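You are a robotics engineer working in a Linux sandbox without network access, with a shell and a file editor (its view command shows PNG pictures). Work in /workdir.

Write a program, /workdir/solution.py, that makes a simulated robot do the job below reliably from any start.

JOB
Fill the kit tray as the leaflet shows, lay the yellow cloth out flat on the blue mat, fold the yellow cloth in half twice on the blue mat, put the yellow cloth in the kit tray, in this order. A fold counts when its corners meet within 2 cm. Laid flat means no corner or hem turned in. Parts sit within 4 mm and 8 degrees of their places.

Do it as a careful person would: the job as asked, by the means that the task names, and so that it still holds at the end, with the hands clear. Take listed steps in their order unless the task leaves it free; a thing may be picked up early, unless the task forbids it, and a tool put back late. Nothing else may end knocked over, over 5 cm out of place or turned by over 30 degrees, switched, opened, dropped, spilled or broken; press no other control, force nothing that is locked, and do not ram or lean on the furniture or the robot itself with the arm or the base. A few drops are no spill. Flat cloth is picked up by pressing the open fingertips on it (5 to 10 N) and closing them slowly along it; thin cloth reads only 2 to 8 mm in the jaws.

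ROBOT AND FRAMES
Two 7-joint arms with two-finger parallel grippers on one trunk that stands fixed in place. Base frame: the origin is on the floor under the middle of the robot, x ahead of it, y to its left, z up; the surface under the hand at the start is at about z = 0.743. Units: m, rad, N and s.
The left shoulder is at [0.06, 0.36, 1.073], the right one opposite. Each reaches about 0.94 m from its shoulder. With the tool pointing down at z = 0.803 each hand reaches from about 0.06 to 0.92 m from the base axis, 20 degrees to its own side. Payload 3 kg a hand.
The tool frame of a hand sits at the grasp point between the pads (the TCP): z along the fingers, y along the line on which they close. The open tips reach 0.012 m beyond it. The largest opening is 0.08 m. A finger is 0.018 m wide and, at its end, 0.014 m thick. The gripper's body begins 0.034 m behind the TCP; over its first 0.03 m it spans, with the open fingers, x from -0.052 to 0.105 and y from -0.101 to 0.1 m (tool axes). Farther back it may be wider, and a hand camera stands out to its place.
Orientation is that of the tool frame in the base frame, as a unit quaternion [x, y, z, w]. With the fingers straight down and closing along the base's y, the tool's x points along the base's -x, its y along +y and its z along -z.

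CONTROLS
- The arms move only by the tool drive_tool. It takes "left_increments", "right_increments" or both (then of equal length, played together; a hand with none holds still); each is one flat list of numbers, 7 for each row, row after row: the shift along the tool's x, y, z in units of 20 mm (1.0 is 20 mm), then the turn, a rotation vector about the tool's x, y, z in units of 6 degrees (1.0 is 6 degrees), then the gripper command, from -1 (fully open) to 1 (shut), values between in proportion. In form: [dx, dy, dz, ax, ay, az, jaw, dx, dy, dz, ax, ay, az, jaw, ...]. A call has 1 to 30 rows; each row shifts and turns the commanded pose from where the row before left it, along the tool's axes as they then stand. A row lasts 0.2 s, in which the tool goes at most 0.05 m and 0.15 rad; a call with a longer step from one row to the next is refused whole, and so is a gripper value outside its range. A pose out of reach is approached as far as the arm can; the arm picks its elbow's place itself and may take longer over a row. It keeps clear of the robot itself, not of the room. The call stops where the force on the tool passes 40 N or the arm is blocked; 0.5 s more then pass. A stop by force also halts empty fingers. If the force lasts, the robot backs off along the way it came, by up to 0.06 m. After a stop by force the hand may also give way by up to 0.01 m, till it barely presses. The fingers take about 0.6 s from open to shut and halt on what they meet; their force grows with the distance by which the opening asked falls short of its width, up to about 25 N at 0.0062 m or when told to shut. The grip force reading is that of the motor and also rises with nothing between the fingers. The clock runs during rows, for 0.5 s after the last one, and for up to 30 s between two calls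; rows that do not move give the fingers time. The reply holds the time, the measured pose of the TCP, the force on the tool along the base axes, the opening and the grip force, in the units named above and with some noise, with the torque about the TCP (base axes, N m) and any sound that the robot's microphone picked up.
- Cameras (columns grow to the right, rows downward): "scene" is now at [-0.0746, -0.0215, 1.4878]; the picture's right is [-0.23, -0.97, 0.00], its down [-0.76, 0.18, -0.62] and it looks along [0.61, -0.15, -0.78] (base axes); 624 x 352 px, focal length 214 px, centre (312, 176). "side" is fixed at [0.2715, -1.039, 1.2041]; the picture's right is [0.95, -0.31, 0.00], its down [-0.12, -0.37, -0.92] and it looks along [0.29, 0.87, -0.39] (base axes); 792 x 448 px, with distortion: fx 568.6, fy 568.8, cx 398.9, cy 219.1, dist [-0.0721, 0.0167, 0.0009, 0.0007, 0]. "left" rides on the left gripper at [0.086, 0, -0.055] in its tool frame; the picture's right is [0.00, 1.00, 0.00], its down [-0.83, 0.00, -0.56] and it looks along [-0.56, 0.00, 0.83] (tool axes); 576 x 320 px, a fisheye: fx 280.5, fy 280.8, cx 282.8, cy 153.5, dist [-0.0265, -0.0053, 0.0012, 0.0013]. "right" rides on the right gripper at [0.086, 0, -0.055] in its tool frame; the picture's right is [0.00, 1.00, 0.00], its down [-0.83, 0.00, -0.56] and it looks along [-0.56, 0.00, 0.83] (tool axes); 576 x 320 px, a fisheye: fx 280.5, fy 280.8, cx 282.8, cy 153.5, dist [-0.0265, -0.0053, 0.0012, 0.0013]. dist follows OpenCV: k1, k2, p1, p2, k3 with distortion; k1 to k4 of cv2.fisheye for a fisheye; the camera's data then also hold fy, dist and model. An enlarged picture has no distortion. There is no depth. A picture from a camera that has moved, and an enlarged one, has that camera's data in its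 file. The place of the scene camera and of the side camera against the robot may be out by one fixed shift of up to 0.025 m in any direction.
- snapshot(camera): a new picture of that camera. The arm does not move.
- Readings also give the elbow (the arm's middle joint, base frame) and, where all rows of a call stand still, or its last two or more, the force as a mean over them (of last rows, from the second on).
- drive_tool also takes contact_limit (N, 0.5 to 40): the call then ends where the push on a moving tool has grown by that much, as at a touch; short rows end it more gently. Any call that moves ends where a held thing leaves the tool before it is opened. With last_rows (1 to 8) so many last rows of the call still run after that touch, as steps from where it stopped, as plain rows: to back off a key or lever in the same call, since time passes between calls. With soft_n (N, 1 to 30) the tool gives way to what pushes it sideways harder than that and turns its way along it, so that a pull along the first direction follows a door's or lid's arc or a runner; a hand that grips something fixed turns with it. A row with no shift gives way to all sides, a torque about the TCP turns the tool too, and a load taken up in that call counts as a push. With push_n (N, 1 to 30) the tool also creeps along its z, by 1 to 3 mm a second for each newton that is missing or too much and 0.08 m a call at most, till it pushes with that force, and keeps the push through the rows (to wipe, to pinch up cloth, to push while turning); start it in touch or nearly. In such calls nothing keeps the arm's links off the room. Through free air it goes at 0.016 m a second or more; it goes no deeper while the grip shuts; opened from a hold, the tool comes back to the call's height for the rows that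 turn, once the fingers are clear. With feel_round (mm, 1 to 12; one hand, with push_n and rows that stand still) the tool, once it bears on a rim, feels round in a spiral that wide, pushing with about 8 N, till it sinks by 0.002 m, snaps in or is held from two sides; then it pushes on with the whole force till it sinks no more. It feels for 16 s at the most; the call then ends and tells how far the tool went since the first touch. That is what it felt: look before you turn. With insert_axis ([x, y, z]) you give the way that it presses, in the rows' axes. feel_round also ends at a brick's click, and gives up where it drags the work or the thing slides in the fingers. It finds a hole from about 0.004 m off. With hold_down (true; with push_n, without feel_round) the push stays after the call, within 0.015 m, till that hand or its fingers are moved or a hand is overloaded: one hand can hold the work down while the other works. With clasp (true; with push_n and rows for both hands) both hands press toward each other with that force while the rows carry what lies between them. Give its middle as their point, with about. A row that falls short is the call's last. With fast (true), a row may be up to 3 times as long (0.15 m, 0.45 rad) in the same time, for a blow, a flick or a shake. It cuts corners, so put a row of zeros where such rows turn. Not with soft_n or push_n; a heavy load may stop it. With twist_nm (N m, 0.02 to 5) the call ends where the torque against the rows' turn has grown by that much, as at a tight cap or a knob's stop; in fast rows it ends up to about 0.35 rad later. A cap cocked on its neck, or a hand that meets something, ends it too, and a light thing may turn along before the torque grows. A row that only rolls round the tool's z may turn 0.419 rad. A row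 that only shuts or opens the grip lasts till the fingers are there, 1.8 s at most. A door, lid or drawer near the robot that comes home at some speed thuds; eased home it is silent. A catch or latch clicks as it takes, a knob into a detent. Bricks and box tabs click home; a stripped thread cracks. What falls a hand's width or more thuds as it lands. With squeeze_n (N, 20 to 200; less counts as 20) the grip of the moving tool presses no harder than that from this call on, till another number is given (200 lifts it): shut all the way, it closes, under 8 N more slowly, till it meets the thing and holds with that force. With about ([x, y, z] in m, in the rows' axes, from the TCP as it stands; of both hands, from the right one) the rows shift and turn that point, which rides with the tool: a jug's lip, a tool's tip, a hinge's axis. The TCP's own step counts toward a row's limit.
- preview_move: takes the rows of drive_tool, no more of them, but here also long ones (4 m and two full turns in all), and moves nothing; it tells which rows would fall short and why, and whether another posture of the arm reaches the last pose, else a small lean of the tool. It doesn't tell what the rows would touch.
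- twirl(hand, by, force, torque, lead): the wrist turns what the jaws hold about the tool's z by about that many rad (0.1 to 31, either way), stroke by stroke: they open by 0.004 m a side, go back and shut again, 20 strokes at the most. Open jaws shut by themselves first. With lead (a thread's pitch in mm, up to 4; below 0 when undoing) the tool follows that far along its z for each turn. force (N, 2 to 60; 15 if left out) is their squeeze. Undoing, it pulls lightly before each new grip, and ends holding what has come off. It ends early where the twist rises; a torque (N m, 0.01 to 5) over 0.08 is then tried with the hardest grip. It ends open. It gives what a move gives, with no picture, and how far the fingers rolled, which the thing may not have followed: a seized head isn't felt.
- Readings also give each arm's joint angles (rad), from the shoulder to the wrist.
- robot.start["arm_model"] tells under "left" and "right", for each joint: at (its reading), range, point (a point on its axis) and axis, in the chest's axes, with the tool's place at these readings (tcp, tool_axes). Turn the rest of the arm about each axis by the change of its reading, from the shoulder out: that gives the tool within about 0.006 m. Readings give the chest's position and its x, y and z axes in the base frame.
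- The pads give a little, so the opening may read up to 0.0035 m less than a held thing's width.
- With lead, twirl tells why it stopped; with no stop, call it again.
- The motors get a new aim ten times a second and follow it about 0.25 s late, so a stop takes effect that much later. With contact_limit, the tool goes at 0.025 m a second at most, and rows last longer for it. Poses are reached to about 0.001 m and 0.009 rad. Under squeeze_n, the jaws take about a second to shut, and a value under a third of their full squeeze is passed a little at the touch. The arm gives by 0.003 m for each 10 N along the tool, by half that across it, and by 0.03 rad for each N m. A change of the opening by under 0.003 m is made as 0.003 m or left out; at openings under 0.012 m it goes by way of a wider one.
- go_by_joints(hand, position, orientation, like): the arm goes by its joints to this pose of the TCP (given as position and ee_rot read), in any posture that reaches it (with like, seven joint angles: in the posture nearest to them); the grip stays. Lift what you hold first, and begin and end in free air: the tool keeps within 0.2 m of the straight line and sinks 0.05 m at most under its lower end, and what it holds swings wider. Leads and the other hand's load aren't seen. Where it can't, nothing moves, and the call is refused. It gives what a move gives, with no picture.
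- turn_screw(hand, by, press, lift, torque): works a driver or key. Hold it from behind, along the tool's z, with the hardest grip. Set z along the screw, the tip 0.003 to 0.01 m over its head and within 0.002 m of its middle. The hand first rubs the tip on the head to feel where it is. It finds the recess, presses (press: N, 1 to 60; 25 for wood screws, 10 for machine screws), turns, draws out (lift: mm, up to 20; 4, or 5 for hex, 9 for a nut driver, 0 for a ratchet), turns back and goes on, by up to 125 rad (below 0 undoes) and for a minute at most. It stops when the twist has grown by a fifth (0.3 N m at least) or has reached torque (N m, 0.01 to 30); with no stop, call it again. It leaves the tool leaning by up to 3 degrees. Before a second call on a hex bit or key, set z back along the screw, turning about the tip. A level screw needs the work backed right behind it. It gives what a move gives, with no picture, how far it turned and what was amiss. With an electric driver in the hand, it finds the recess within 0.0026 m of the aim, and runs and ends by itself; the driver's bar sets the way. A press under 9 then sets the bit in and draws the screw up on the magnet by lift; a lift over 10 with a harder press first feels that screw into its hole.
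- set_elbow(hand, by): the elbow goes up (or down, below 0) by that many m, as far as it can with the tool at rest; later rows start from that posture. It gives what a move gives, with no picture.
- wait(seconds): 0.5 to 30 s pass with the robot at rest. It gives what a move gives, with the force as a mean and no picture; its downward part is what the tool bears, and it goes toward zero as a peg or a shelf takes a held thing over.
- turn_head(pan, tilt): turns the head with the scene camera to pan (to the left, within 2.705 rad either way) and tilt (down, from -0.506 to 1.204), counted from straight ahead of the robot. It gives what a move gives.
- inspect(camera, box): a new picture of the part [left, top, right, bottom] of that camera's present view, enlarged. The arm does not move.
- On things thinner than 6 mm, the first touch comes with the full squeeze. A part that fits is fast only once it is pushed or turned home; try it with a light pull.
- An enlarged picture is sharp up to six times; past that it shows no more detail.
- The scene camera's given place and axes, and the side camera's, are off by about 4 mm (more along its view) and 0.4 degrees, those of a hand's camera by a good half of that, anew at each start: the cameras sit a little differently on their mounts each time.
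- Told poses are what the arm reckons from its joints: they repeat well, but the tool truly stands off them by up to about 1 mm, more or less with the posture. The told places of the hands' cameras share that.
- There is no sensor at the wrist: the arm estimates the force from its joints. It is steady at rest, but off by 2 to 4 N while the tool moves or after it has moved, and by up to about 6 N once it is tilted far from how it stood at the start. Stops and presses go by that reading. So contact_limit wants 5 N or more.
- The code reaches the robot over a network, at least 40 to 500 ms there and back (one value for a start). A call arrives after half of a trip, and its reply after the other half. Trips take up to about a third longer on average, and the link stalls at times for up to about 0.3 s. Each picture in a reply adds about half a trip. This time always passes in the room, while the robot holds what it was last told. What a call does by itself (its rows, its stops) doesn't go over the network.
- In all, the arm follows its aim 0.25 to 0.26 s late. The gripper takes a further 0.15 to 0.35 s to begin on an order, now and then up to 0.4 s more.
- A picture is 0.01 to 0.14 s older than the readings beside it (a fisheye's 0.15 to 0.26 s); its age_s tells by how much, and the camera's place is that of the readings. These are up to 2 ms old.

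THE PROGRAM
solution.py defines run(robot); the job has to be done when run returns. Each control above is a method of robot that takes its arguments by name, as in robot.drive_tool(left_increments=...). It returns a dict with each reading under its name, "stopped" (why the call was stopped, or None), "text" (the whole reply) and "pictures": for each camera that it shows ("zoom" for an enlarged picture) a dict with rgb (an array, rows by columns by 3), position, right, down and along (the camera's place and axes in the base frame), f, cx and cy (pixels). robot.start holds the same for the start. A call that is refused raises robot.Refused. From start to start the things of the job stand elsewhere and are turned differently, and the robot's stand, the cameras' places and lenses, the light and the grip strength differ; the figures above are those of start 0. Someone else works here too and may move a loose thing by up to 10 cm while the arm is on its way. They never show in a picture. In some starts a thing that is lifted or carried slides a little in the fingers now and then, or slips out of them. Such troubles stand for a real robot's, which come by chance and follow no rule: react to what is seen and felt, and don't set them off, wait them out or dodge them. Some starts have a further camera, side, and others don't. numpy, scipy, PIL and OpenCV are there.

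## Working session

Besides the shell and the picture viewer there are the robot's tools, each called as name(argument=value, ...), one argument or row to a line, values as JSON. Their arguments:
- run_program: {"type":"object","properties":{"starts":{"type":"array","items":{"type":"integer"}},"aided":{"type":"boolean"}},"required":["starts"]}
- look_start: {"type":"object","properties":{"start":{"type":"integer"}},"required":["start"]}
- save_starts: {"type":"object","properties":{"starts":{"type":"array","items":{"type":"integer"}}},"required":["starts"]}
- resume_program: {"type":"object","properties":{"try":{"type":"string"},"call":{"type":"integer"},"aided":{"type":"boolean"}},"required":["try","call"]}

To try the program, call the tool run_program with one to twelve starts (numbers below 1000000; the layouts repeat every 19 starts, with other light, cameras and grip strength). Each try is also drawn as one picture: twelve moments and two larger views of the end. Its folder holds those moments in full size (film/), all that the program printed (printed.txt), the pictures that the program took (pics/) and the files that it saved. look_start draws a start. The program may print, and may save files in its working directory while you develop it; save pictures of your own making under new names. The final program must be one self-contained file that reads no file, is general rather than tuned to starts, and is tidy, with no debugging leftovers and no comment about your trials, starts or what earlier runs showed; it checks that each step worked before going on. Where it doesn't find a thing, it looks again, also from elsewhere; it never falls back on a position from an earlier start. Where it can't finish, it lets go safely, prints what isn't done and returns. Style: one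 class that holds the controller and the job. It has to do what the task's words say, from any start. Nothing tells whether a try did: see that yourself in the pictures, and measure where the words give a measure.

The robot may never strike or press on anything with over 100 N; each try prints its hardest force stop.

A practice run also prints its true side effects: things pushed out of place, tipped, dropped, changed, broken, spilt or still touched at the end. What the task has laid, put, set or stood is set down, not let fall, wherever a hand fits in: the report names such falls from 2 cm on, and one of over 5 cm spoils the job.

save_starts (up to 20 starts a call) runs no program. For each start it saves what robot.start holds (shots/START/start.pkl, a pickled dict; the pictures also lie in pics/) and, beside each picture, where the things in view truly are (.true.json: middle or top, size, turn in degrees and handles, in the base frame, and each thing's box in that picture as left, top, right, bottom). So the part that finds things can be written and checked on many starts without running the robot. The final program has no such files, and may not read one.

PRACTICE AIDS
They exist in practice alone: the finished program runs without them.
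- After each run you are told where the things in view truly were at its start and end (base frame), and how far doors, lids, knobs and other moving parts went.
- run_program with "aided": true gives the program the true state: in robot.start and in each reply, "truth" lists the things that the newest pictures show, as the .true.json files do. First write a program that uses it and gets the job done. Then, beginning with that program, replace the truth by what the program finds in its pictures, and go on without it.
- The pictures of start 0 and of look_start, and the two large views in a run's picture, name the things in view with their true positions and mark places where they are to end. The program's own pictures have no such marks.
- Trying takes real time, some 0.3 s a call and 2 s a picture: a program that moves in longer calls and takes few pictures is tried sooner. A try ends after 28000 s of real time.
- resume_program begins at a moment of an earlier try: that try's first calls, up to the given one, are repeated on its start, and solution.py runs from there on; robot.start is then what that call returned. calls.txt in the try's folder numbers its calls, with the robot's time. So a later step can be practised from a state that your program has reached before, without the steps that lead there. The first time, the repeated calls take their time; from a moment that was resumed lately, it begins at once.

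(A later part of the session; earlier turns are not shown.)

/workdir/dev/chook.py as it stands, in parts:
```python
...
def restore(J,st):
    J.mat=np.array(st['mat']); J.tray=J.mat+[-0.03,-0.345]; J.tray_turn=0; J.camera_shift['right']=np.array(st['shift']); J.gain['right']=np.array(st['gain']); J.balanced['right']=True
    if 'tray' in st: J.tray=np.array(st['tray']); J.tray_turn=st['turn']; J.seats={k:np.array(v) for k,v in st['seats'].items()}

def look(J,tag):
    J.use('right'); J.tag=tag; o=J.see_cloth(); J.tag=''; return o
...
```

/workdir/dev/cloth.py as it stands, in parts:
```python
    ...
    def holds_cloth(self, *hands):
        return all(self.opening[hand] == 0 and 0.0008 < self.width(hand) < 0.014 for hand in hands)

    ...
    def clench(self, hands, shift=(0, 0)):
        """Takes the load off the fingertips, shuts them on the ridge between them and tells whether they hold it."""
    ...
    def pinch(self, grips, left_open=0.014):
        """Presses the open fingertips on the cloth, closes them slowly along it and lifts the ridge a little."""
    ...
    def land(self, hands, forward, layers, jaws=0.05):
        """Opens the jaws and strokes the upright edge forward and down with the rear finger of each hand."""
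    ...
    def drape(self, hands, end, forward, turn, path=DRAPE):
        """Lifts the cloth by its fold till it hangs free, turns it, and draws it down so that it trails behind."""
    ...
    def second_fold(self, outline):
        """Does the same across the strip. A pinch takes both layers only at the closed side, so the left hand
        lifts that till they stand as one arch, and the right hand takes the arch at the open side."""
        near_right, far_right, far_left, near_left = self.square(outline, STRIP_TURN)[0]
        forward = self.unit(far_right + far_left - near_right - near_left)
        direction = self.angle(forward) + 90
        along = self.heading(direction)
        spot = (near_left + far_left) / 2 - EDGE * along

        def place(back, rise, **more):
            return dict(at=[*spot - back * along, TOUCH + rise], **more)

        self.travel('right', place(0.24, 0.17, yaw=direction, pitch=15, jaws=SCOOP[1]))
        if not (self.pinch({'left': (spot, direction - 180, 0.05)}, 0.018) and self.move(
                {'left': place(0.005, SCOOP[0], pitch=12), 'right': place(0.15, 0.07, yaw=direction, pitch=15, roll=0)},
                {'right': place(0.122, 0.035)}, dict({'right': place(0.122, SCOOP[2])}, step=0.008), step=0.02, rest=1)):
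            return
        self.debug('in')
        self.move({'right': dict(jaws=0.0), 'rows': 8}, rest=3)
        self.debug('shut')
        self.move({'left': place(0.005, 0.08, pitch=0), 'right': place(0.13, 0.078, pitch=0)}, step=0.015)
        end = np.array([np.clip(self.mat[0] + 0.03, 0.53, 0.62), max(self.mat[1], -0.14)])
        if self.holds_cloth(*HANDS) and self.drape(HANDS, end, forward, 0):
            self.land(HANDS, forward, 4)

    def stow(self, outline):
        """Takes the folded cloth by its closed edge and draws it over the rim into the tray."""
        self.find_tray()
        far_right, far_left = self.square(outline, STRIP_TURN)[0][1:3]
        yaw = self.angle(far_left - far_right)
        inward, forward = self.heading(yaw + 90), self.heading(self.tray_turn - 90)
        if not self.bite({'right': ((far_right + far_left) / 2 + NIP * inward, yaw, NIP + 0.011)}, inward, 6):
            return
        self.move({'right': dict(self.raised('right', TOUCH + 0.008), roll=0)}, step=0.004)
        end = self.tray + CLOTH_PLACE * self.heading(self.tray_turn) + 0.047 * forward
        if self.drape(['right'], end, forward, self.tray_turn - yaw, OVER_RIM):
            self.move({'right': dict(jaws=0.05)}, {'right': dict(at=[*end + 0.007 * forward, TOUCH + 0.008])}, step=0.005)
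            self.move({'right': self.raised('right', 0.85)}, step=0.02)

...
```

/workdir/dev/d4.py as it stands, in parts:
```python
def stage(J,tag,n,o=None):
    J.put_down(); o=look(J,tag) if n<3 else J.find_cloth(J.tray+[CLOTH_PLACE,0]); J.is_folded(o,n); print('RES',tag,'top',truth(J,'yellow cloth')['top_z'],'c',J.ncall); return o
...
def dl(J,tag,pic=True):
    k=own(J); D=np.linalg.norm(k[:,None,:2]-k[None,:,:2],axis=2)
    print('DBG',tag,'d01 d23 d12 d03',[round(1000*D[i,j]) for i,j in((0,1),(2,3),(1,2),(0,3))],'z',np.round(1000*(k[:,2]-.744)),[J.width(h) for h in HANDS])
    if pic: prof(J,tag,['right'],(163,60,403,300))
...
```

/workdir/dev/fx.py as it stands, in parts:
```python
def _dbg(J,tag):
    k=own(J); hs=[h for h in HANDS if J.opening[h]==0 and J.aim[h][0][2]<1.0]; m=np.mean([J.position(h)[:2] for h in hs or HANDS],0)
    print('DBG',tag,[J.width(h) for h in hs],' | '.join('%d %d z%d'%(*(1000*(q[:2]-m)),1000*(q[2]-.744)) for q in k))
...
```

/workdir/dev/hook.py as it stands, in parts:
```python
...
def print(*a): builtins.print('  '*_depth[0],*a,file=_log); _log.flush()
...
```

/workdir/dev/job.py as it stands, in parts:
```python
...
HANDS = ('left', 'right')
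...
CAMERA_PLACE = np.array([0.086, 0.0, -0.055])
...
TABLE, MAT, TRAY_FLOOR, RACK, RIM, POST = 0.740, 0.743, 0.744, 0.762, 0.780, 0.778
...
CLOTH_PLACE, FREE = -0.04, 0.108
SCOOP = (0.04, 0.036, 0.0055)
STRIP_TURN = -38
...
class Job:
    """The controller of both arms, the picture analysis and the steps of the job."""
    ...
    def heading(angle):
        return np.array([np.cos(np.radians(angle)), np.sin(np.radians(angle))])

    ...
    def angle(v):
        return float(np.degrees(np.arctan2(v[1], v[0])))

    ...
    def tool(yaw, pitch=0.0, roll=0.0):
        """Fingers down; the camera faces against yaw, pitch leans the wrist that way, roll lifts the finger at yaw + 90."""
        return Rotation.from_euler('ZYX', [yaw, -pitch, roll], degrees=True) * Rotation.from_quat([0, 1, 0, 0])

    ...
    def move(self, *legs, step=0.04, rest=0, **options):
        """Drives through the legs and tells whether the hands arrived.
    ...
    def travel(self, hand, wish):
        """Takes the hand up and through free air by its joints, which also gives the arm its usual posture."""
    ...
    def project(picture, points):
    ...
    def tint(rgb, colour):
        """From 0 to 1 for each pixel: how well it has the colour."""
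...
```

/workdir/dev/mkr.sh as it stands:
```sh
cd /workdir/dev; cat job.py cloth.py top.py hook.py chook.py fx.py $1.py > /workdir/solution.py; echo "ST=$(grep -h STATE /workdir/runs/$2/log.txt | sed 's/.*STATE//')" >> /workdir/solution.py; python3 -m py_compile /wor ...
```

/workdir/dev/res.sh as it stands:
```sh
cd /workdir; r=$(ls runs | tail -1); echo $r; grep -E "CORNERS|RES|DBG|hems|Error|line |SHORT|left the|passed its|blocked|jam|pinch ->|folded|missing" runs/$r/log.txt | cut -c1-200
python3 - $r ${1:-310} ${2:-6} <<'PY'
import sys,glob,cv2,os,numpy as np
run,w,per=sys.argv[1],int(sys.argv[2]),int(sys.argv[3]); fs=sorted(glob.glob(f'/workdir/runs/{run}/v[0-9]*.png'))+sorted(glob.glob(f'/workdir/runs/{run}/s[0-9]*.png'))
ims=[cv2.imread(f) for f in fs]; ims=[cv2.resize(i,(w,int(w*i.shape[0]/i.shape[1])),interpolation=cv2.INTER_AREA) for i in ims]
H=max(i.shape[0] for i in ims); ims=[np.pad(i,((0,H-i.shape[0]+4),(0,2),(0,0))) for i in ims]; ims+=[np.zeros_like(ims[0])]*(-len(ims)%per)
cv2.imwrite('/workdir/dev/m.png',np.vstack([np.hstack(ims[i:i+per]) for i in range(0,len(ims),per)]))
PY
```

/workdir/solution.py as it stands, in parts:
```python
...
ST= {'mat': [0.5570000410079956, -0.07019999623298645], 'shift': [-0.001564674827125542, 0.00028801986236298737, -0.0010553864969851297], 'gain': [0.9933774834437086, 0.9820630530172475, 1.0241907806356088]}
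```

View /workdir/dev/m.png

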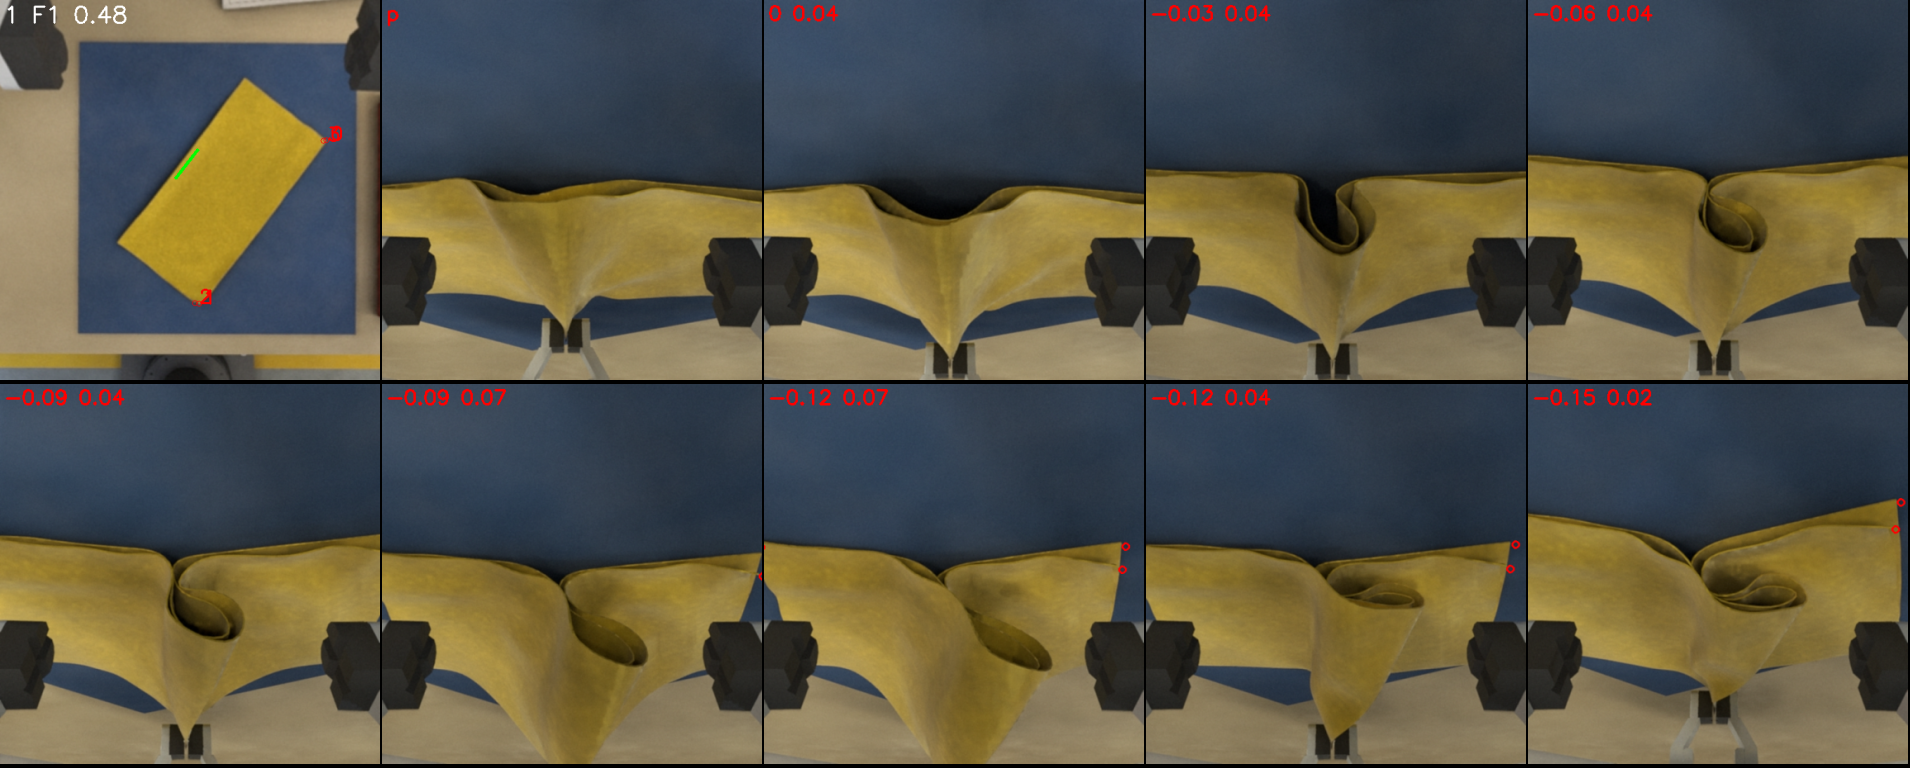

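```bash
cd /workdir/dev; python3 - <<'E'
s=open('cloth.py').read()
a=s.index("        self.travel('right', place(0.24, 0.17"); b=s.index("    def stow(self")
s=s[:a]+'''        self.travel('right', place(0.24, 0.17, yaw=direction, pitch=15, jaws=SCOOP[1]))
        if not self.pinch({'left': (spot, direction - 180, 0.05)}, 0.018):
            return
        self.move({'right': place(0.17, 0.06, yaw=direction, pitch=15, roll=0)})
        self.move({'left': place(-DRAW, SCOOP[0], pitch=10)}, step=0.006, rest=1)
        self.debug('arch')
        spot = spot + DRAW * along + BIAS * forward
        if not self.move({'right': place(0.124, 0.05, pitch=10)}, dict({'right': place(0.124, SCOOP[2])}, step=0.01), step=0.02, rest=1):
            return
        self.debug('in')
        self.move({'right': dict(jaws=0.012), 'rows': 8}, rest=1)
        self.clench(['right'])
        self.debug('shut')
        self.move({'left': place(0, 0.08), 'right': place(0.126, 0.078)}, step=0.015)
        end = np.array([np.clip(self.mat[0] + 0.03, 0.53, 0.62), max(self.mat[1], -0.14)])
        if self.holds_cloth(*HANDS) and self.drape(HANDS, end, forward, 0):
            self.land(HANDS, forward, 4)

'''+s[b:]
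open('cloth.py','w').write(s)
s=open('job.py').read()
s=s.replace("SCOOP = (0.04, 0.036, 0.0055)","SCOOP = (0.04, 0.056, 0.009)\nDRAW, BIAS = 0.012, 0.0")
open('job.py','w').write(s)
E
cp y.py d4.py; cat >> d4.py <<'E'
Job.debug=lambda J,tag:(dl(J,tag,tag not in('down',)),_dbg(J,tag))
def dev(J):
    restore(J,ST); o=look(J,'F1'); J.second_fold(o); stage(J,'F2',2)
E
sh mkr.sh d4 104_start51
```

```text
(no output)
```

resume_program(
  try="111_start51",
  call=137,
  aided=true,
)

```text
start 51: the program ran to its end; ended at 403 s after 40 calls; force stops 0; side effects: none; picture: runs/130_start51/film.png
truly, at the start (base frame, m): green service fuse middle [0.515, 0.286, 0.765], turned -145.0 degrees; red service fuse middle [0.492, 0.34, 0.765], turned 35.0 degrees; blue service fuse middle [0.385, 0.276, 0.765], turned 121.0 degrees; yellow service fuse middle [0.453, 0.168, 0.765], turned 53.0 degrees; purple tape roll middle [0.441, 0.429, 0.749], turned -129.0 degrees; yellow cloth middle [0.649, 0.293, 0.757], its own corners [[0.666, 0.39, 0.741], [0.646, 0.3, 0.741], [0.603, 0.157, 0.741], [0.578, 0.321, 0.742]], 26% lying open; blue mat top [0.56, -0.07, 0.743], turned -90.0 degrees; kit tray top [0.49, -0.415, 0.744], turned -90.0 degrees
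truly, at the end (base frame, m): green service fuse middle [0.558, 0.608, 0.765], turned 135.0 degrees; red service fuse middle [0.502, 0.61, 0.765], turned -20.0 degrees; blue service fuse middle [0.439, 0.609, 0.765], turned 46.0 degrees; yellow service fuse middle [0.381, 0.609, 0.765], turned -16.0 degrees; purple tape roll middle [0.627, 0.608, 0.749], turned 131.0 degrees; yellow cloth middle [0.557, -0.054, 0.749], its own corners [[0.476, -0.067, 0.744], [0.464, -0.077, 0.755], [0.457, -0.066, 0.744], [0.464, -0.062, 0.744]], 26% lying open; blue mat top [0.56, -0.07, 0.743], turned -90.0 degrees; kit tray top [0.49, -0.415, 0.744], turned -90.0 degrees
```

```bash
cd /workdir/dev; sh res.sh 320 6
```

```text
130_start51
 pinch -> True [0.0035]
 DBG arch d01 d23 d12 d03 [257, 259, 5, 3] z [ 2. 11.  0.  0.] [0.0035, 0.056]
 DBG arch [0.0035] 27 -179 z2 | -174 -20 z11 | -177 -16 z0 | 26 -176 z0
 DBG in d01 d23 d12 d03 [255, 258, 5, 2] z [ 1. 11.  0.  0.] [0.0035, 0.056]
 DBG in [0.0035] 25 -178 z1 | -174 -20 z11 | -177 -16 z0 | 25 -176 z0
 DBG shut d01 d23 d12 d03 [213, 228, 14, 3] z [ 2. 11.  0.  0.] [0.0035, 0.003]
 DBG shut [0.0035, 0.003] 46 -124 z2 | -123 4 z11 | -131 15 z0 | 49 -123 z0
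 DBG up d01 d23 d12 d03 [30, 4, 19, 15] z [52. 68. 44. 44.] [0.0035, 0.003]
 DBG up [0.0035, 0.003] -19 -60 z52 | -50 -69 z68 | -34 -59 z45 | -33 -55 z44
 DBG down d01 d23 d12 d03 [24, 17, 14, 13] z [ 0. 10.  0.  2.] [0.0035, 0.003]
 DBG down [0.0035, 0.003] -111 0 z0 | -126 -19 z10 | -135 -8 z0 | -123 3 z2
 folded 2 0.1488 0.1557 0.942 [12.  2. -0.  3.] [160. 134. 144. 153.]
 RES f2 T [19] c 40
 CORNERS 2 10 1 z0 | -1 -8 z11 | -8 2 z0 | -1 6 z0
 RES F2 top 0.761 c 40
```

View /workdir/dev/m.png

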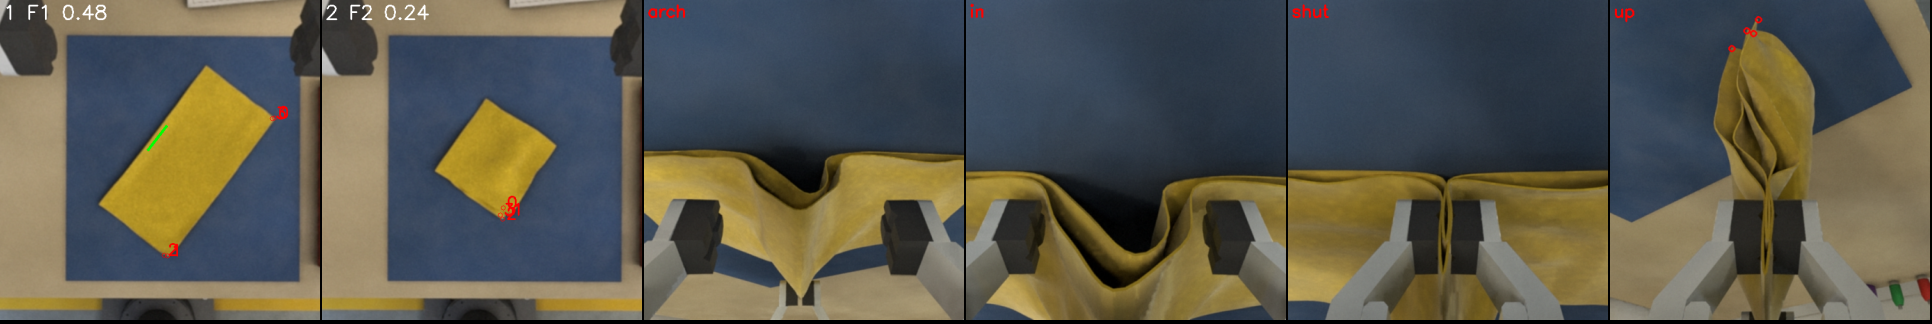

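```bash
cd /workdir/dev; cp y.py d4.py; cat >> d4.py <<'E'
Job.debug=lambda J,tag:(dl(J,tag,tag not in('down',)),)
SCOOP=(0.04,0.05,0.021); DRAW=0.024
def dev(J):
    restore(J,ST); o=look(J,'F1'); J.second_fold(o); stage(J,'F2',2)
E
sh mkr.sh d4 104_start51
```

```text
(no output)
```

resume_program(
  try="111_start51",
  call=137,
  aided=true,
)

```text
start 51: the program ran to its end; ended at 400 s after 35 calls; force stops 0; side effects: none; picture: runs/131_start51/film.png
truly, at the start (base frame, m): green service fuse middle [0.515, 0.286, 0.765], turned -145.0 degrees; red service fuse middle [0.492, 0.34, 0.765], turned 35.0 degrees; blue service fuse middle [0.385, 0.276, 0.765], turned 121.0 degrees; yellow service fuse middle [0.453, 0.168, 0.765], turned 53.0 degrees; purple tape roll middle [0.441, 0.429, 0.749], turned -129.0 degrees; yellow cloth middle [0.649, 0.293, 0.757], its own corners [[0.666, 0.39, 0.741], [0.646, 0.3, 0.741], [0.603, 0.157, 0.741], [0.578, 0.321, 0.742]], 26% lying open; blue mat top [0.56, -0.07, 0.743], turned -90.0 degrees; kit tray top [0.49, -0.415, 0.744], turned -90.0 degrees
truly, at the end (base frame, m): green service fuse middle [0.558, 0.608, 0.765], turned 135.0 degrees; red service fuse middle [0.502, 0.61, 0.765], turned -20.0 degrees; blue service fuse middle [0.439, 0.609, 0.765], turned 46.0 degrees; yellow service fuse middle [0.381, 0.609, 0.765], turned -16.0 degrees; purple tape roll middle [0.627, 0.608, 0.749], turned 131.0 degrees; yellow cloth middle [0.557, -0.064, 0.746], its own corners [[0.475, -0.106, 0.744], [0.467, -0.101, 0.756], [0.464, -0.095, 0.744], [0.467, -0.096, 0.744]], 27% lying open; blue mat top [0.56, -0.07, 0.743], turned -90.0 degrees; kit tray top [0.49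, -0.415, 0.744], turned -90.0 degrees
```

```bash
cd /workdir/dev; sh res.sh 320 6; tail -1 /workdir/runs/131*/log.txt
```

```text
131_start51
 pinch -> True [0.0025]
 DBG arch d01 d23 d12 d03 [233, 236, 6, 3] z [ 1. 11.  0.  0.] [0.0025, 0.05]
 DBG in d01 d23 d12 d03 [233, 235, 5, 3] z [ 1. 11.  0.  0.] [0.0025, 0.05]
 DBG shut d01 d23 d12 d03 [207, 212, 5, 4] z [ 1. 11.  0.  0.] [0.0025, 0.0035]
 DBG up d01 d23 d12 d03 [39, 11, 21, 19] z [52. 56. 43. 46.] [0.0025, 0.0035]
 DBG down d01 d23 d12 d03 [9, 5, 7, 13] z [ 0. 12.  0.  0.] [0.0025, 0.0037]
 folded 2 0.1503 0.1525 0.965 [11.  3.  2.  3.] [154. 145. 147. 152.]
 RES f2 T [15] c 35
 CORNERS 2 6 -6 z0 | -1 -1 z12 | -4 4 z0 | -1 3 z0
 RES F2 top 0.761 c 35
 end t 399.8 calls 35 real 133
```

View /workdir/dev/m.png

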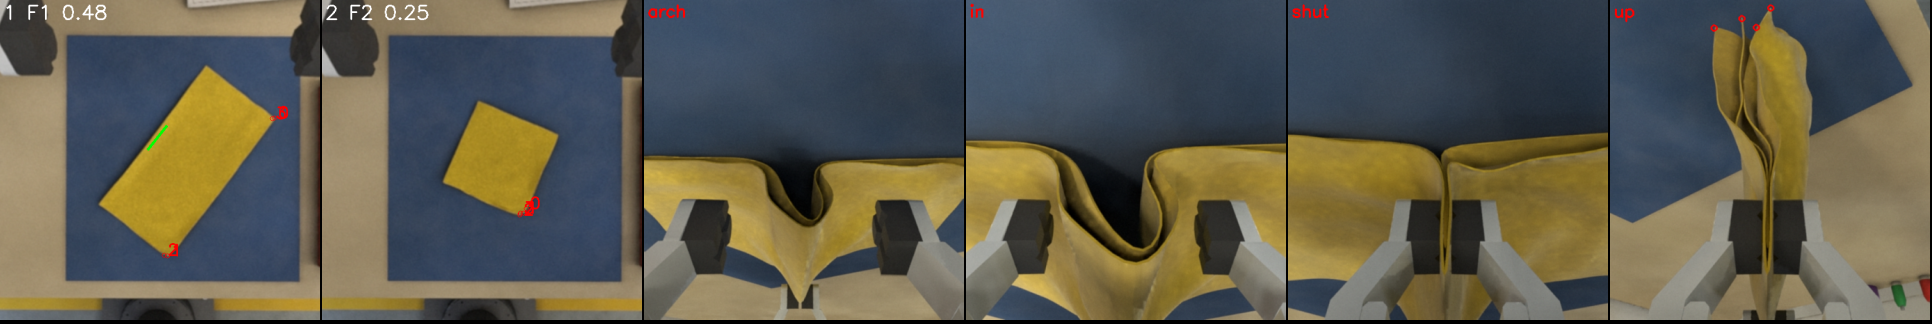

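```bash
cd /workdir; ls runs/129_start51/pics | head -60; cat runs/129_start51/pics/$(ls runs/129_start51/pics | grep -i 'zoom.*json' | sed -n 2p); sed -n 330,636p dev/job.py
```

```text
175_zoom.json
175_zoom.png
178_zoom.json
178_zoom.png
186_scene.json
186_scene.png
187_zoom.json
187_zoom.png
189_scene.json
189_scene.png
190_zoom.json
190_zoom.png
192_scene.json
192_scene.png
193_zoom.json
193_zoom.png
195_scene.json
195_scene.png
196_zoom.json
196_zoom.png
198_scene.json
198_scene.png
199_zoom.json
199_zoom.png
201_scene.json
201_scene.png
202_zoom.json
202_zoom.png
204_scene.json
204_scene.png
205_zoom.json
205_zoom.png
207_scene.json
207_scene.png
208_zoom.json
208_zoom.png
210_scene.json
210_scene.png
211_zoom.json
211_zoom.png
{"position": [0.4892, -0.0502, 1.2578], "right": [0.0013, 1.0, -0.0005], "down": [0.9912, -0.0012, 0.132], "along": [0.132, -0.0007, -0.9912], "f": 343.9, "cx": 287.4, "cy": 342.5, "age_s": 0.172}        bright = picture['rgb'].max(axis=2) / 130
        if colour == TAPE:
            top = self.plan(picture, grid, POST, self.tint(picture['rgb'], 'grey') * bright)
            return self.ring_mean(top, cell, 0.009, 0.013) - self.ring_mean(top, cell, 0.013, 0.017)
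        ring = self.plan(picture, grid, RACK, self.tint(picture['rgb'], colour) * bright)
        return (self.ring_mean(ring, cell, 0.012, 0.0165) - 0.5 * self.ring_mean(ring, cell, 0.008, 0.012)
                - 0.5 * self.ring_mean(ring, cell, 0.0165, 0.021))

    @staticmethod
    def steepest(hand, spot, near, far):
        """The pitch that has the camera look down on the spot as steeply as the arm's reach allows."""
        return float(np.interp(np.linalg.norm(spot[:2] - SHOULDER[hand]), [near, far], [-30, -4]))

    def overview(self, hand, spot, box=None, distance=0.47):
        """A picture from high above the spot."""
        view = self.viewpoint([*spot, TABLE], distance, 0, self.steepest(hand, spot, 1.07 - distance, 0.82))
        self.travel(hand, dict(view, jaws=0.08))
        self.move({hand: view})
        picture = self.picture(hand, box)
        if self.mat is not None and not self.balanced[hand]:
            self.balance(hand, picture)
        return picture

    def close_look(self, hand, point, yaw, pitch, **jaws):
        """An enlarged picture of the point from near by."""
        view = dict(self.viewpoint(point, CLOSE, yaw, pitch), **jaws)
        legs = [{hand: self.raised(hand, 0.85)}]
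        if abs(yaw - self.aim[hand][1][0]) > 45 and min(pitch, self.aim[hand][1][1]) < -10:
            legs += [{hand: dict(pitch=0)}, {hand: dict(view, pitch=0)}]
        self.move(*legs, {hand: view}, rest=2)
        return self.picture(hand, CLOSE_BOX)

    def find_rectangle(self, colour, z, sides, spots):
        """Looks from above one spot after the other till the whole rectangle is seen."""
        for spot in spots:
            for _ in range(2):
                picture = self.overview('right', spot)
                found = self.rectangle(picture, colour, z, sides)
                if found is not None and np.linalg.norm(found[0] - spot) < 0.12:
                    return found
                grid = self.grid(spot, 0.45, 0.005)
                share = self.ring_mean(self.plan(picture, grid, z, self.tint(picture['rgb'], colour)), 0.005, 0, 0.15)
                middle, score = self.peak(share, grid)
                if score < 0.4:
                    break
                spot = middle if found is None else found[0]
        raise LookupError(f'nothing {colour} of {sides[0]} by {sides[1]} m is to be seen')

    def find_mat(self):
        """Finds the mat, and once more in balanced colours."""
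        self.mat, _ = self.find_rectangle('blue', MAT, MAT_SIDES, np.array([(0.58, -0.07), (0.45, -0.2), (0.65, 0.05)]))
        self.mat, _ = self.find_rectangle('blue', MAT, MAT_SIDES, self.mat + [(0, 0), (-0.05, 0.05)])

    def find_tray(self):
        first = self.mat + [0, -0.35] if self.tray is None else self.tray
        spots = np.array([first, (0.55, -0.4), (0.45, -0.55), (0.6, -0.25)])
        tray, turn = self.find_rectangle('red', RIM, TRAY_SIDES, spots)
        if self.seats and (np.linalg.norm(tray - self.tray) > 0.006 or abs(turn - self.tray_turn) > 2):
            axes = np.stack([self.heading(turn - self.tray_turn), self.heading(turn - self.tray_turn + 90)])
            self.seats = {colour: tray + (seat - self.tray) @ axes for colour, seat in self.seats.items()}
        self.tray, self.tray_turn = tray, turn

    def calibrate(self, hand, point, score, yaw):
        """Corrects the camera's place by what it sees of one thing from two opposite sides."""
        seen = []
        for side in (yaw - 180, yaw):
            picture = self.close_look(hand, point, side, STRAIGHT_DOWN)
            grid = self.grid(point, 0.02, 0.0005)
            seen.append(self.peak(score(picture, grid), grid))
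        error = (seen[1][0] - seen[0][0]) / 2
        if min(seen[0][1], seen[1][1]) > 0.3 and np.linalg.norm(error) < 0.008 and abs(self.aim[hand][1][0] - yaw) < 5:
            self.camera_shift[hand] = self.camera_shift[hand] - self.aim[hand][2].inv().apply([*error, 0])
            self.calibrated[hand] = True

    def find_seats(self):
        """Finds the tray, and in it the four rings and the post."""
        for _ in range(3):
            self.find_tray()
            picture = self.picture('right', (143, 33, 423, 313))
            grid = self.grid(self.tray, 0.17, 0.001)
            found = {c: self.peak(self.seat_score(picture, c, grid), grid) for c in PARTS}
            self.seats.update({c: spot for c, (spot, score) in found.items() if score > 0.3})
            if len(self.seats) == len(PARTS):
                break
        else:
            raise LookupError('the rings and the post of the tray are not to be seen')
        if not self.calibrated['right']:
            self.calibrate('right', [*self.seats['yellow'], RACK],
                           lambda picture, grid: self.seat_score(picture, 'yellow', grid), 90)

    def find_parts(self, hand, spot, wanted):
        """Notes the loose parts, and the cloth, that are seen from above the spot."""
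        picture = self.overview(hand, spot, (123, 0, 443, 300))
        grid = self.grid(spot, 0.3, 0.001)
        coarse = grid[::5, ::5]
        self.cloth_cells = coarse[self.plan(picture, coarse, 0.76, self.tint(picture['rgb'], 'yellow')) > 0.5]
        for colour in PARTS[len(self.seated):]:
            free = np.ones(grid.shape[:2], bool)
            for place in [*self.seats.values(), *self.mistaken.get(colour, [])]:
                free &= np.linalg.norm(grid - place, axis=-1) > 0.02
            place, score = self.peak(self.part_score(picture, colour, grid, TABLE + 0.001) * free, grid)
            if score < 0.55 and colour == wanted != TAPE:
                middle, fit, _ = self.lying_fuse(picture, colour, grid[::2, ::2], TABLE, free[::2, ::2])
                if fit > score:
                    place, score = middle, fit
            if score > (0.35 if colour == wanted else 0.55):
                self.parts[colour] = place

    def floor(self, spot):
        """The height of what a thing at this spot stands on."""
        if np.all(np.abs(spot - self.tray) < np.array(TRAY_SIDES) / 2):
            return TRAY_FLOOR
        return MAT if np.all(np.abs(spot - self.mat) < np.array(MAT_SIDES) / 2) else TABLE

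    # ------------------------------------------------------------------ the kit

    def use(self, hand):
        """Takes the other hand out of the way."""
        other = HANDS[hand == 'left']
        if np.linalg.norm(self.aim[other][0] - self.aside(other)['at']) > 0.02:
            self.travel(other, self.aside(other))

    def fill_tray(self):
        self.find_seats()
        for colour in PARTS:
            if not any(self.advance(colour) for _ in range(16)):
                raise LookupError(f'the {colour} part could not be put in its place')
            self.seated.append(colour)

    def advance(self, colour):
        """Takes the part one step toward its seat, and tells whether it now sits there."""
        if not self.search(colour):
            self.mistaken.clear()
            return False
        hand = 'right' if np.linalg.norm(self.parts[colour] - SHOULDER['right']) < 0.74 else 'left'
        self.use(hand)
        spot, direction = self.locate(hand, colour)
        if spot is None:
            return False
        if direction is not None:
            if hand == 'right' and np.linalg.norm(spot - self.mat - RELAY) < 0.08 and 55 < direction < 125:
                self.stand_up(colour, spot, direction)
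            else:
                self.lay_ready(hand, colour, spot, direction)
        elif self.pick(hand, colour, spot):
            if hand == 'right':
                return self.insert(colour) and self.is_seated(colour)
            self.set_down(hand, colour, TAPE_GRIP if colour == TAPE else FUSE_GRIP)
        return False

    def search(self, colour):
        """Looks for a part where it was last, then over the whole table."""
        spots = [self.mat + offset for offset in ((-0.08, 0.36), (0, 0), (0, -0.35), (0.1, 0.45), (-0.18, 0.2))]
        if colour in self.last_seen:
            spots.insert(0, self.last_seen[colour])
        for spot in spots:
            if colour not in self.parts:
                spot = np.clip(spot, [0.35, -0.55], [0.7, self.mat[1] + 0.5])
                hand = 'left' if spot[1] > self.mat[1] + 0.15 else 'right'
                self.use(hand)
                self.find_parts(hand, spot, colour)
        return colour in self.parts

    def free_yaw(self, hand, colour):
        """The turn of the hand that keeps the open fingers farthest from the part's neighbours."""
        spot = self.parts[colour]
        others = [place for c, place in self.parts.items() if c not in (colour, TAPE)]
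        cloth = self.cloth_cells[np.linalg.norm(self.cloth_cells - spot, axis=1) > 0.018]
        best = self.angle(spot - SHOULDER[hand]) + (0 if hand == 'left' else 20)

        def room(yaw):
            fingers = spot + np.outer([-0.045, -0.03, 0.03, 0.045], self.heading(yaw + 90))
            gaps = [np.linalg.norm(fingers - place, axis=1).min() - FUSE_RADIUS for place in others]
            if len(cloth):
                gaps.append(np.linalg.norm(fingers[:, None] - cloth, axis=2).min() + 0.005)
            if self.floor(spot) == TRAY_FLOOR:
                gaps.append((np.array(TRAY_SIDES) / 2 - np.abs(fingers - self.tray)).min())
            return min(gaps + [0.035]) - 1e-5 * abs(yaw - best)

        return max(best + np.arange(-90, 90, 10), key=room)

    def locate(self, hand, colour):
        """Looks at the part from just above: its place or None, and for a fallen fuse its tip's direction."""
        yaw = self.free_yaw(hand, colour)
        spot = self.last_seen[colour] = self.parts.pop(colour)
        for _ in range(3):
            floor = self.floor(spot)
            height = TAPE_HEIGHT if colour == TAPE else FUSE_HEIGHT
            picture = self.close_look(hand, [*spot, floor + height], yaw, 0, jaws=0.08)
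            grid = self.grid(spot, 0.06, 0.0005)
            seen, score = self.peak(self.part_score(picture, colour, grid, floor), grid)
            if score < 0.85 and colour != TAPE:
                picture = self.close_look(hand, [*spot, floor + 0.03], yaw, self.steepest(hand, spot, 0.64, 0.8))
                middle, fit, direction = self.lying_fuse(picture, colour, self.grid(spot, 0.06, 0.001), floor)
                seen, score = self.peak(self.part_score(picture, colour, grid, floor), grid)
                if fit > max(score, 0.5):
                    return middle, direction
            if score < 0.45:
                break
            if np.linalg.norm(seen - spot) < 0.015:
                return seen, None
            spot = seen
        self.mistaken.setdefault(colour, []).append(spot)
        return None, None

    def holds(self, hand, colour):
        """Whether the part is in the jaws; if not, the place is noted for the search."""
        diameter = 2 * (TAPE_RADIUS if colour == TAPE else FUSE_RADIUS)
        if self.opening[hand] == 0 and diameter - 0.006 < self.width(hand) < diameter + 0.004:
            return True
        self.last_seen[colour] = self.position(hand)[:2]
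        self.mistaken.clear()
        return False

    def let_go(self, hand, jaws):
        self.move({hand: dict(jaws=jaws)}, rest=1)
        self.move({hand: self.raised(hand, 0.86)}, step=0.02)

    def take(self, hand, colour, at, **pose):
        """Comes down on a part, grips it and lifts it."""
        jaws = 0.08 if colour == TAPE else 0.044
        if (self.reach(hand, at=np.add(at, [0, 0, 0.042]), jaws=jaws, **pose)
                and self.move({hand: dict(at=at)}, step=0.005, contact_limit=9)):
            self.move({hand: dict(jaws=0.0)}, rest=2)
        if self.holds(hand, colour):
            self.move({hand: self.raised(hand, at[2] + CARRY - TABLE)}, step=0.02)
        if self.holds(hand, colour):
            return True
        self.let_go(hand, jaws)
        return False

    def pick(self, hand, colour, spot):
        return self.take(hand, colour, [*spot, self.floor(spot) + (TAPE_GRIP if colour == TAPE else FUSE_GRIP)], pitch=0)

    def set_down(self, hand, colour, grip, **pose):
        """Puts the held part on the mat, where both hands can take it."""
        spots = [self.mat + RELAY + offset for offset in ((0, 0), (0, -0.07), (0.06, -0.03))]
        spot = max(spots, key=lambda s: min([0.09] + [np.linalg.norm(s - p) for p in self.parts.values()]))
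        self.move({hand: dict(at=[*spot, CARRY + grip], **pose)}, step=CARRY_STEP)
        if self.holds(hand, colour):
            self.move({hand: dict(at=[*spot, MAT + grip + 0.02])})
            self.move({hand: dict(at=[*spot, MAT + grip - 0.003])}, step=0.003, contact_limit=6)
            self.parts[colour] = spot
        self.let_go(hand, 0.08 if colour == TAPE else 0.044)

    def lay_ready(self, hand, colour, middle, direction):
        """Lays a fallen fuse on the mat with its tip to the left, ready to be stood up."""
        turn = self.nearest(90 - direction, 0, 360)
        yaw = self.nearest(direction, EASY_YAW[hand] - turn / 2)
        if self.take(hand, colour, [*middle, self.floor(middle) + 0.015], yaw=yaw, pitch=0):
            self.set_down(hand, colour, 0.015, yaw=yaw + turn)

    def stand_up(self, colour, middle, direction):
        """Grips a fallen fuse with the hand leaning over its tip, and leans the hand the other way."""
        if self.take('right', colour, [*middle + 0.009 * self.heading(direction), MAT + 0.017], yaw=direction, pitch=-42):
            self.set_down('right', colour, 0.037, pitch=35)

    def insert(self, colour):
        """Carries the held part to the rack and puts it in its ring or over the post."""
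        hand, tape = 'right', colour == TAPE
        grip = TAPE_GRIP if tape else FUSE_GRIP
        self.move({hand: dict(at=[*self.mat + [0, -0.1], CARRY + grip], yaw=90)}, step=CARRY_STEP)
        for _ in range(3):
            if not self.holds(hand, colour):
                return False
            seat = self.seats[colour]
            picture = self.close_look(hand, [*seat + [0, 0.02], POST if tape else RACK], 90, STRAIGHT_DOWN)
            if not self.holds(hand, colour):
                return False
            grid = self.grid(seat, 0.015, 0.0005)
            seat, score = self.peak(self.seat_score(picture, colour, grid), grid)
            if score < 0.3:
                self.set_down(hand, colour, grip)
                self.find_seats()
                return False
            self.seats[colour] = seat
            self.move({hand: dict(at=[*seat, RACK + grip + 0.04], pitch=0)})
            if not self.holds(hand, colour):
                return False
            if self.lower_tape(seat) if tape else self.lower_fuse(seat):
                self.let_go(hand, 0.066 if tape else 0.032)
                self.last_seen[colour] = seat
                return True
            self.move({hand: self.raised(hand, 0.84)}, step=0.02)
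        self.set_down(hand, colour, grip)
        return False

    def lower_fuse(self, seat):
        hand, home = 'right', TRAY_FLOOR + FUSE_GRIP
        self.reach(hand, at=[*seat, home + 0.035])
        self.move({hand: dict(at=[*seat, home - 0.002])}, step=0.003, contact_limit=6)
        if self.position(hand)[2] > home + 0.011:
            self.move({hand: {}, 'rows': 10}, push_n=9, feel_round=5)
        return self.position(hand)[2] < home + 0.012

    def lower_tape(self, seat):
        hand, lowest = 'right', RIM + TIPS + 0.0015
        self.reach(hand, at=[*seat, lowest + 0.02])
        self.move({hand: dict(at=[*seat, lowest])}, step=0.003, contact_limit=6)
        return self.position(hand)[2] < lowest + 0.002

    def is_seated(self, colour):
        floor, height = (RACK, TAPE_HEIGHT) if colour == TAPE else (TRAY_FLOOR, FUSE_HEIGHT)
        seat = self.seats[colour]
        picture = self.close_look('right', [*seat, floor + height], 0, 0, jaws=0.08)
        grid = self.grid(seat, 0.03, 0.0005)
        spot, score = self.peak(self.part_score(picture, colour, grid, floor), grid)
```

```bash
cd /workdir/dev; cat > av.py <<'E'
import sys,glob,json,cv2,numpy as np
exec(open('job.py').read()+open('cloth.py').read())
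J=Job.__new__(Job)
def load(f):
    p={k:np.array(v) if isinstance(v,list) else v for k,v in json.load(open(f[:-4]+'.json')).items()}; p['rgb']=np.float32(cv2.imread(f)[...,::-1]); return p
ims=[]
for f,d in [(f'/workdir/runs/129_start51/pics/{n}_zoom.png',0) for n in (187,190,193,196,199)]+[(sorted(glob.glob(f'/workdir/runs/{r}_start51/pics/*zoom.png'))[2],d) for r,d in((130,.012),(131,.024))]:
    p=load(f); yaw=J.angle(p['right'])-90; R=J.tool(yaw,15); tcp=p['position']-R.apply(CAMERA_PLACE); along=J.heading(yaw); fw=J.heading(yaw-90)
    foot=tcp[:2]+(0.033+d)*along
    u=np.arange(-60,61)/1000; z=np.arange(-15,71)/1000
    P=np.dstack([np.broadcast_to(foot+u[:,None]*fw,(len(z),len(u),2)),np.broadcast_to(MAT+z[:,None],(len(z),len(u)))])
    px=np.float32(J.project(p,P))-0.5
    im=cv2.remap(p['rgb'],px,None,cv2.INTER_LINEAR); t=cv2.remap(J.tint(p['rgb'],'yellow'),px,None,cv2.INTER_LINEAR)
    h=z[np.argmax(t>0.5,axis=0)]; print(np.round(h[::5]*1000).astype(int))
    ims.append(cv2.resize(np.uint8(np.vstack([im[::-1,:,::-1],np.dstack([t[::-1]*255]*3)])),None,fx=2.2,fy=2.2))
cv2.imwrite('m.png',np.hstack(ims))
E
python3 av.py
```

```text
[ 8  8  7  7  6  6  5  5  5  6  6  7  8  9 11 12 12 11  8  6  5  4  4  5
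  6]
[10 10  9  9  8  8  8  9 10 13 17 21 23 24 23 21 18 14 10  8  7  7  7  8
  8]
[ 2  2  2  2  3  3  3  3  3  4  5  7 11 30 20  4  3  2  2  2  2  1  1  1
  1]
[-4 -4 -3 -2 -2 -1 -1  0  1  1  2  3  4  6  2  1  0 -1 -2 -2 -2 -3 -3 -4
 -4]
[-7 -6 -5 -5 -4 -3 -3 -2 -1  0  0  1  2  4  3 -1 -2 -3 -3 -4 -4 -5 -5 -6
 -7]
[ 8  8  7  7  7  7  7  8  9 10 27 32 31 27 22 18 14 10  8  7  6  6  6  6
  6]
[ 3  3  3  3  3  4  4  4  4  5  7 30 38 33 24 13  8  5  3  3  2  2  2  2
  2]
```

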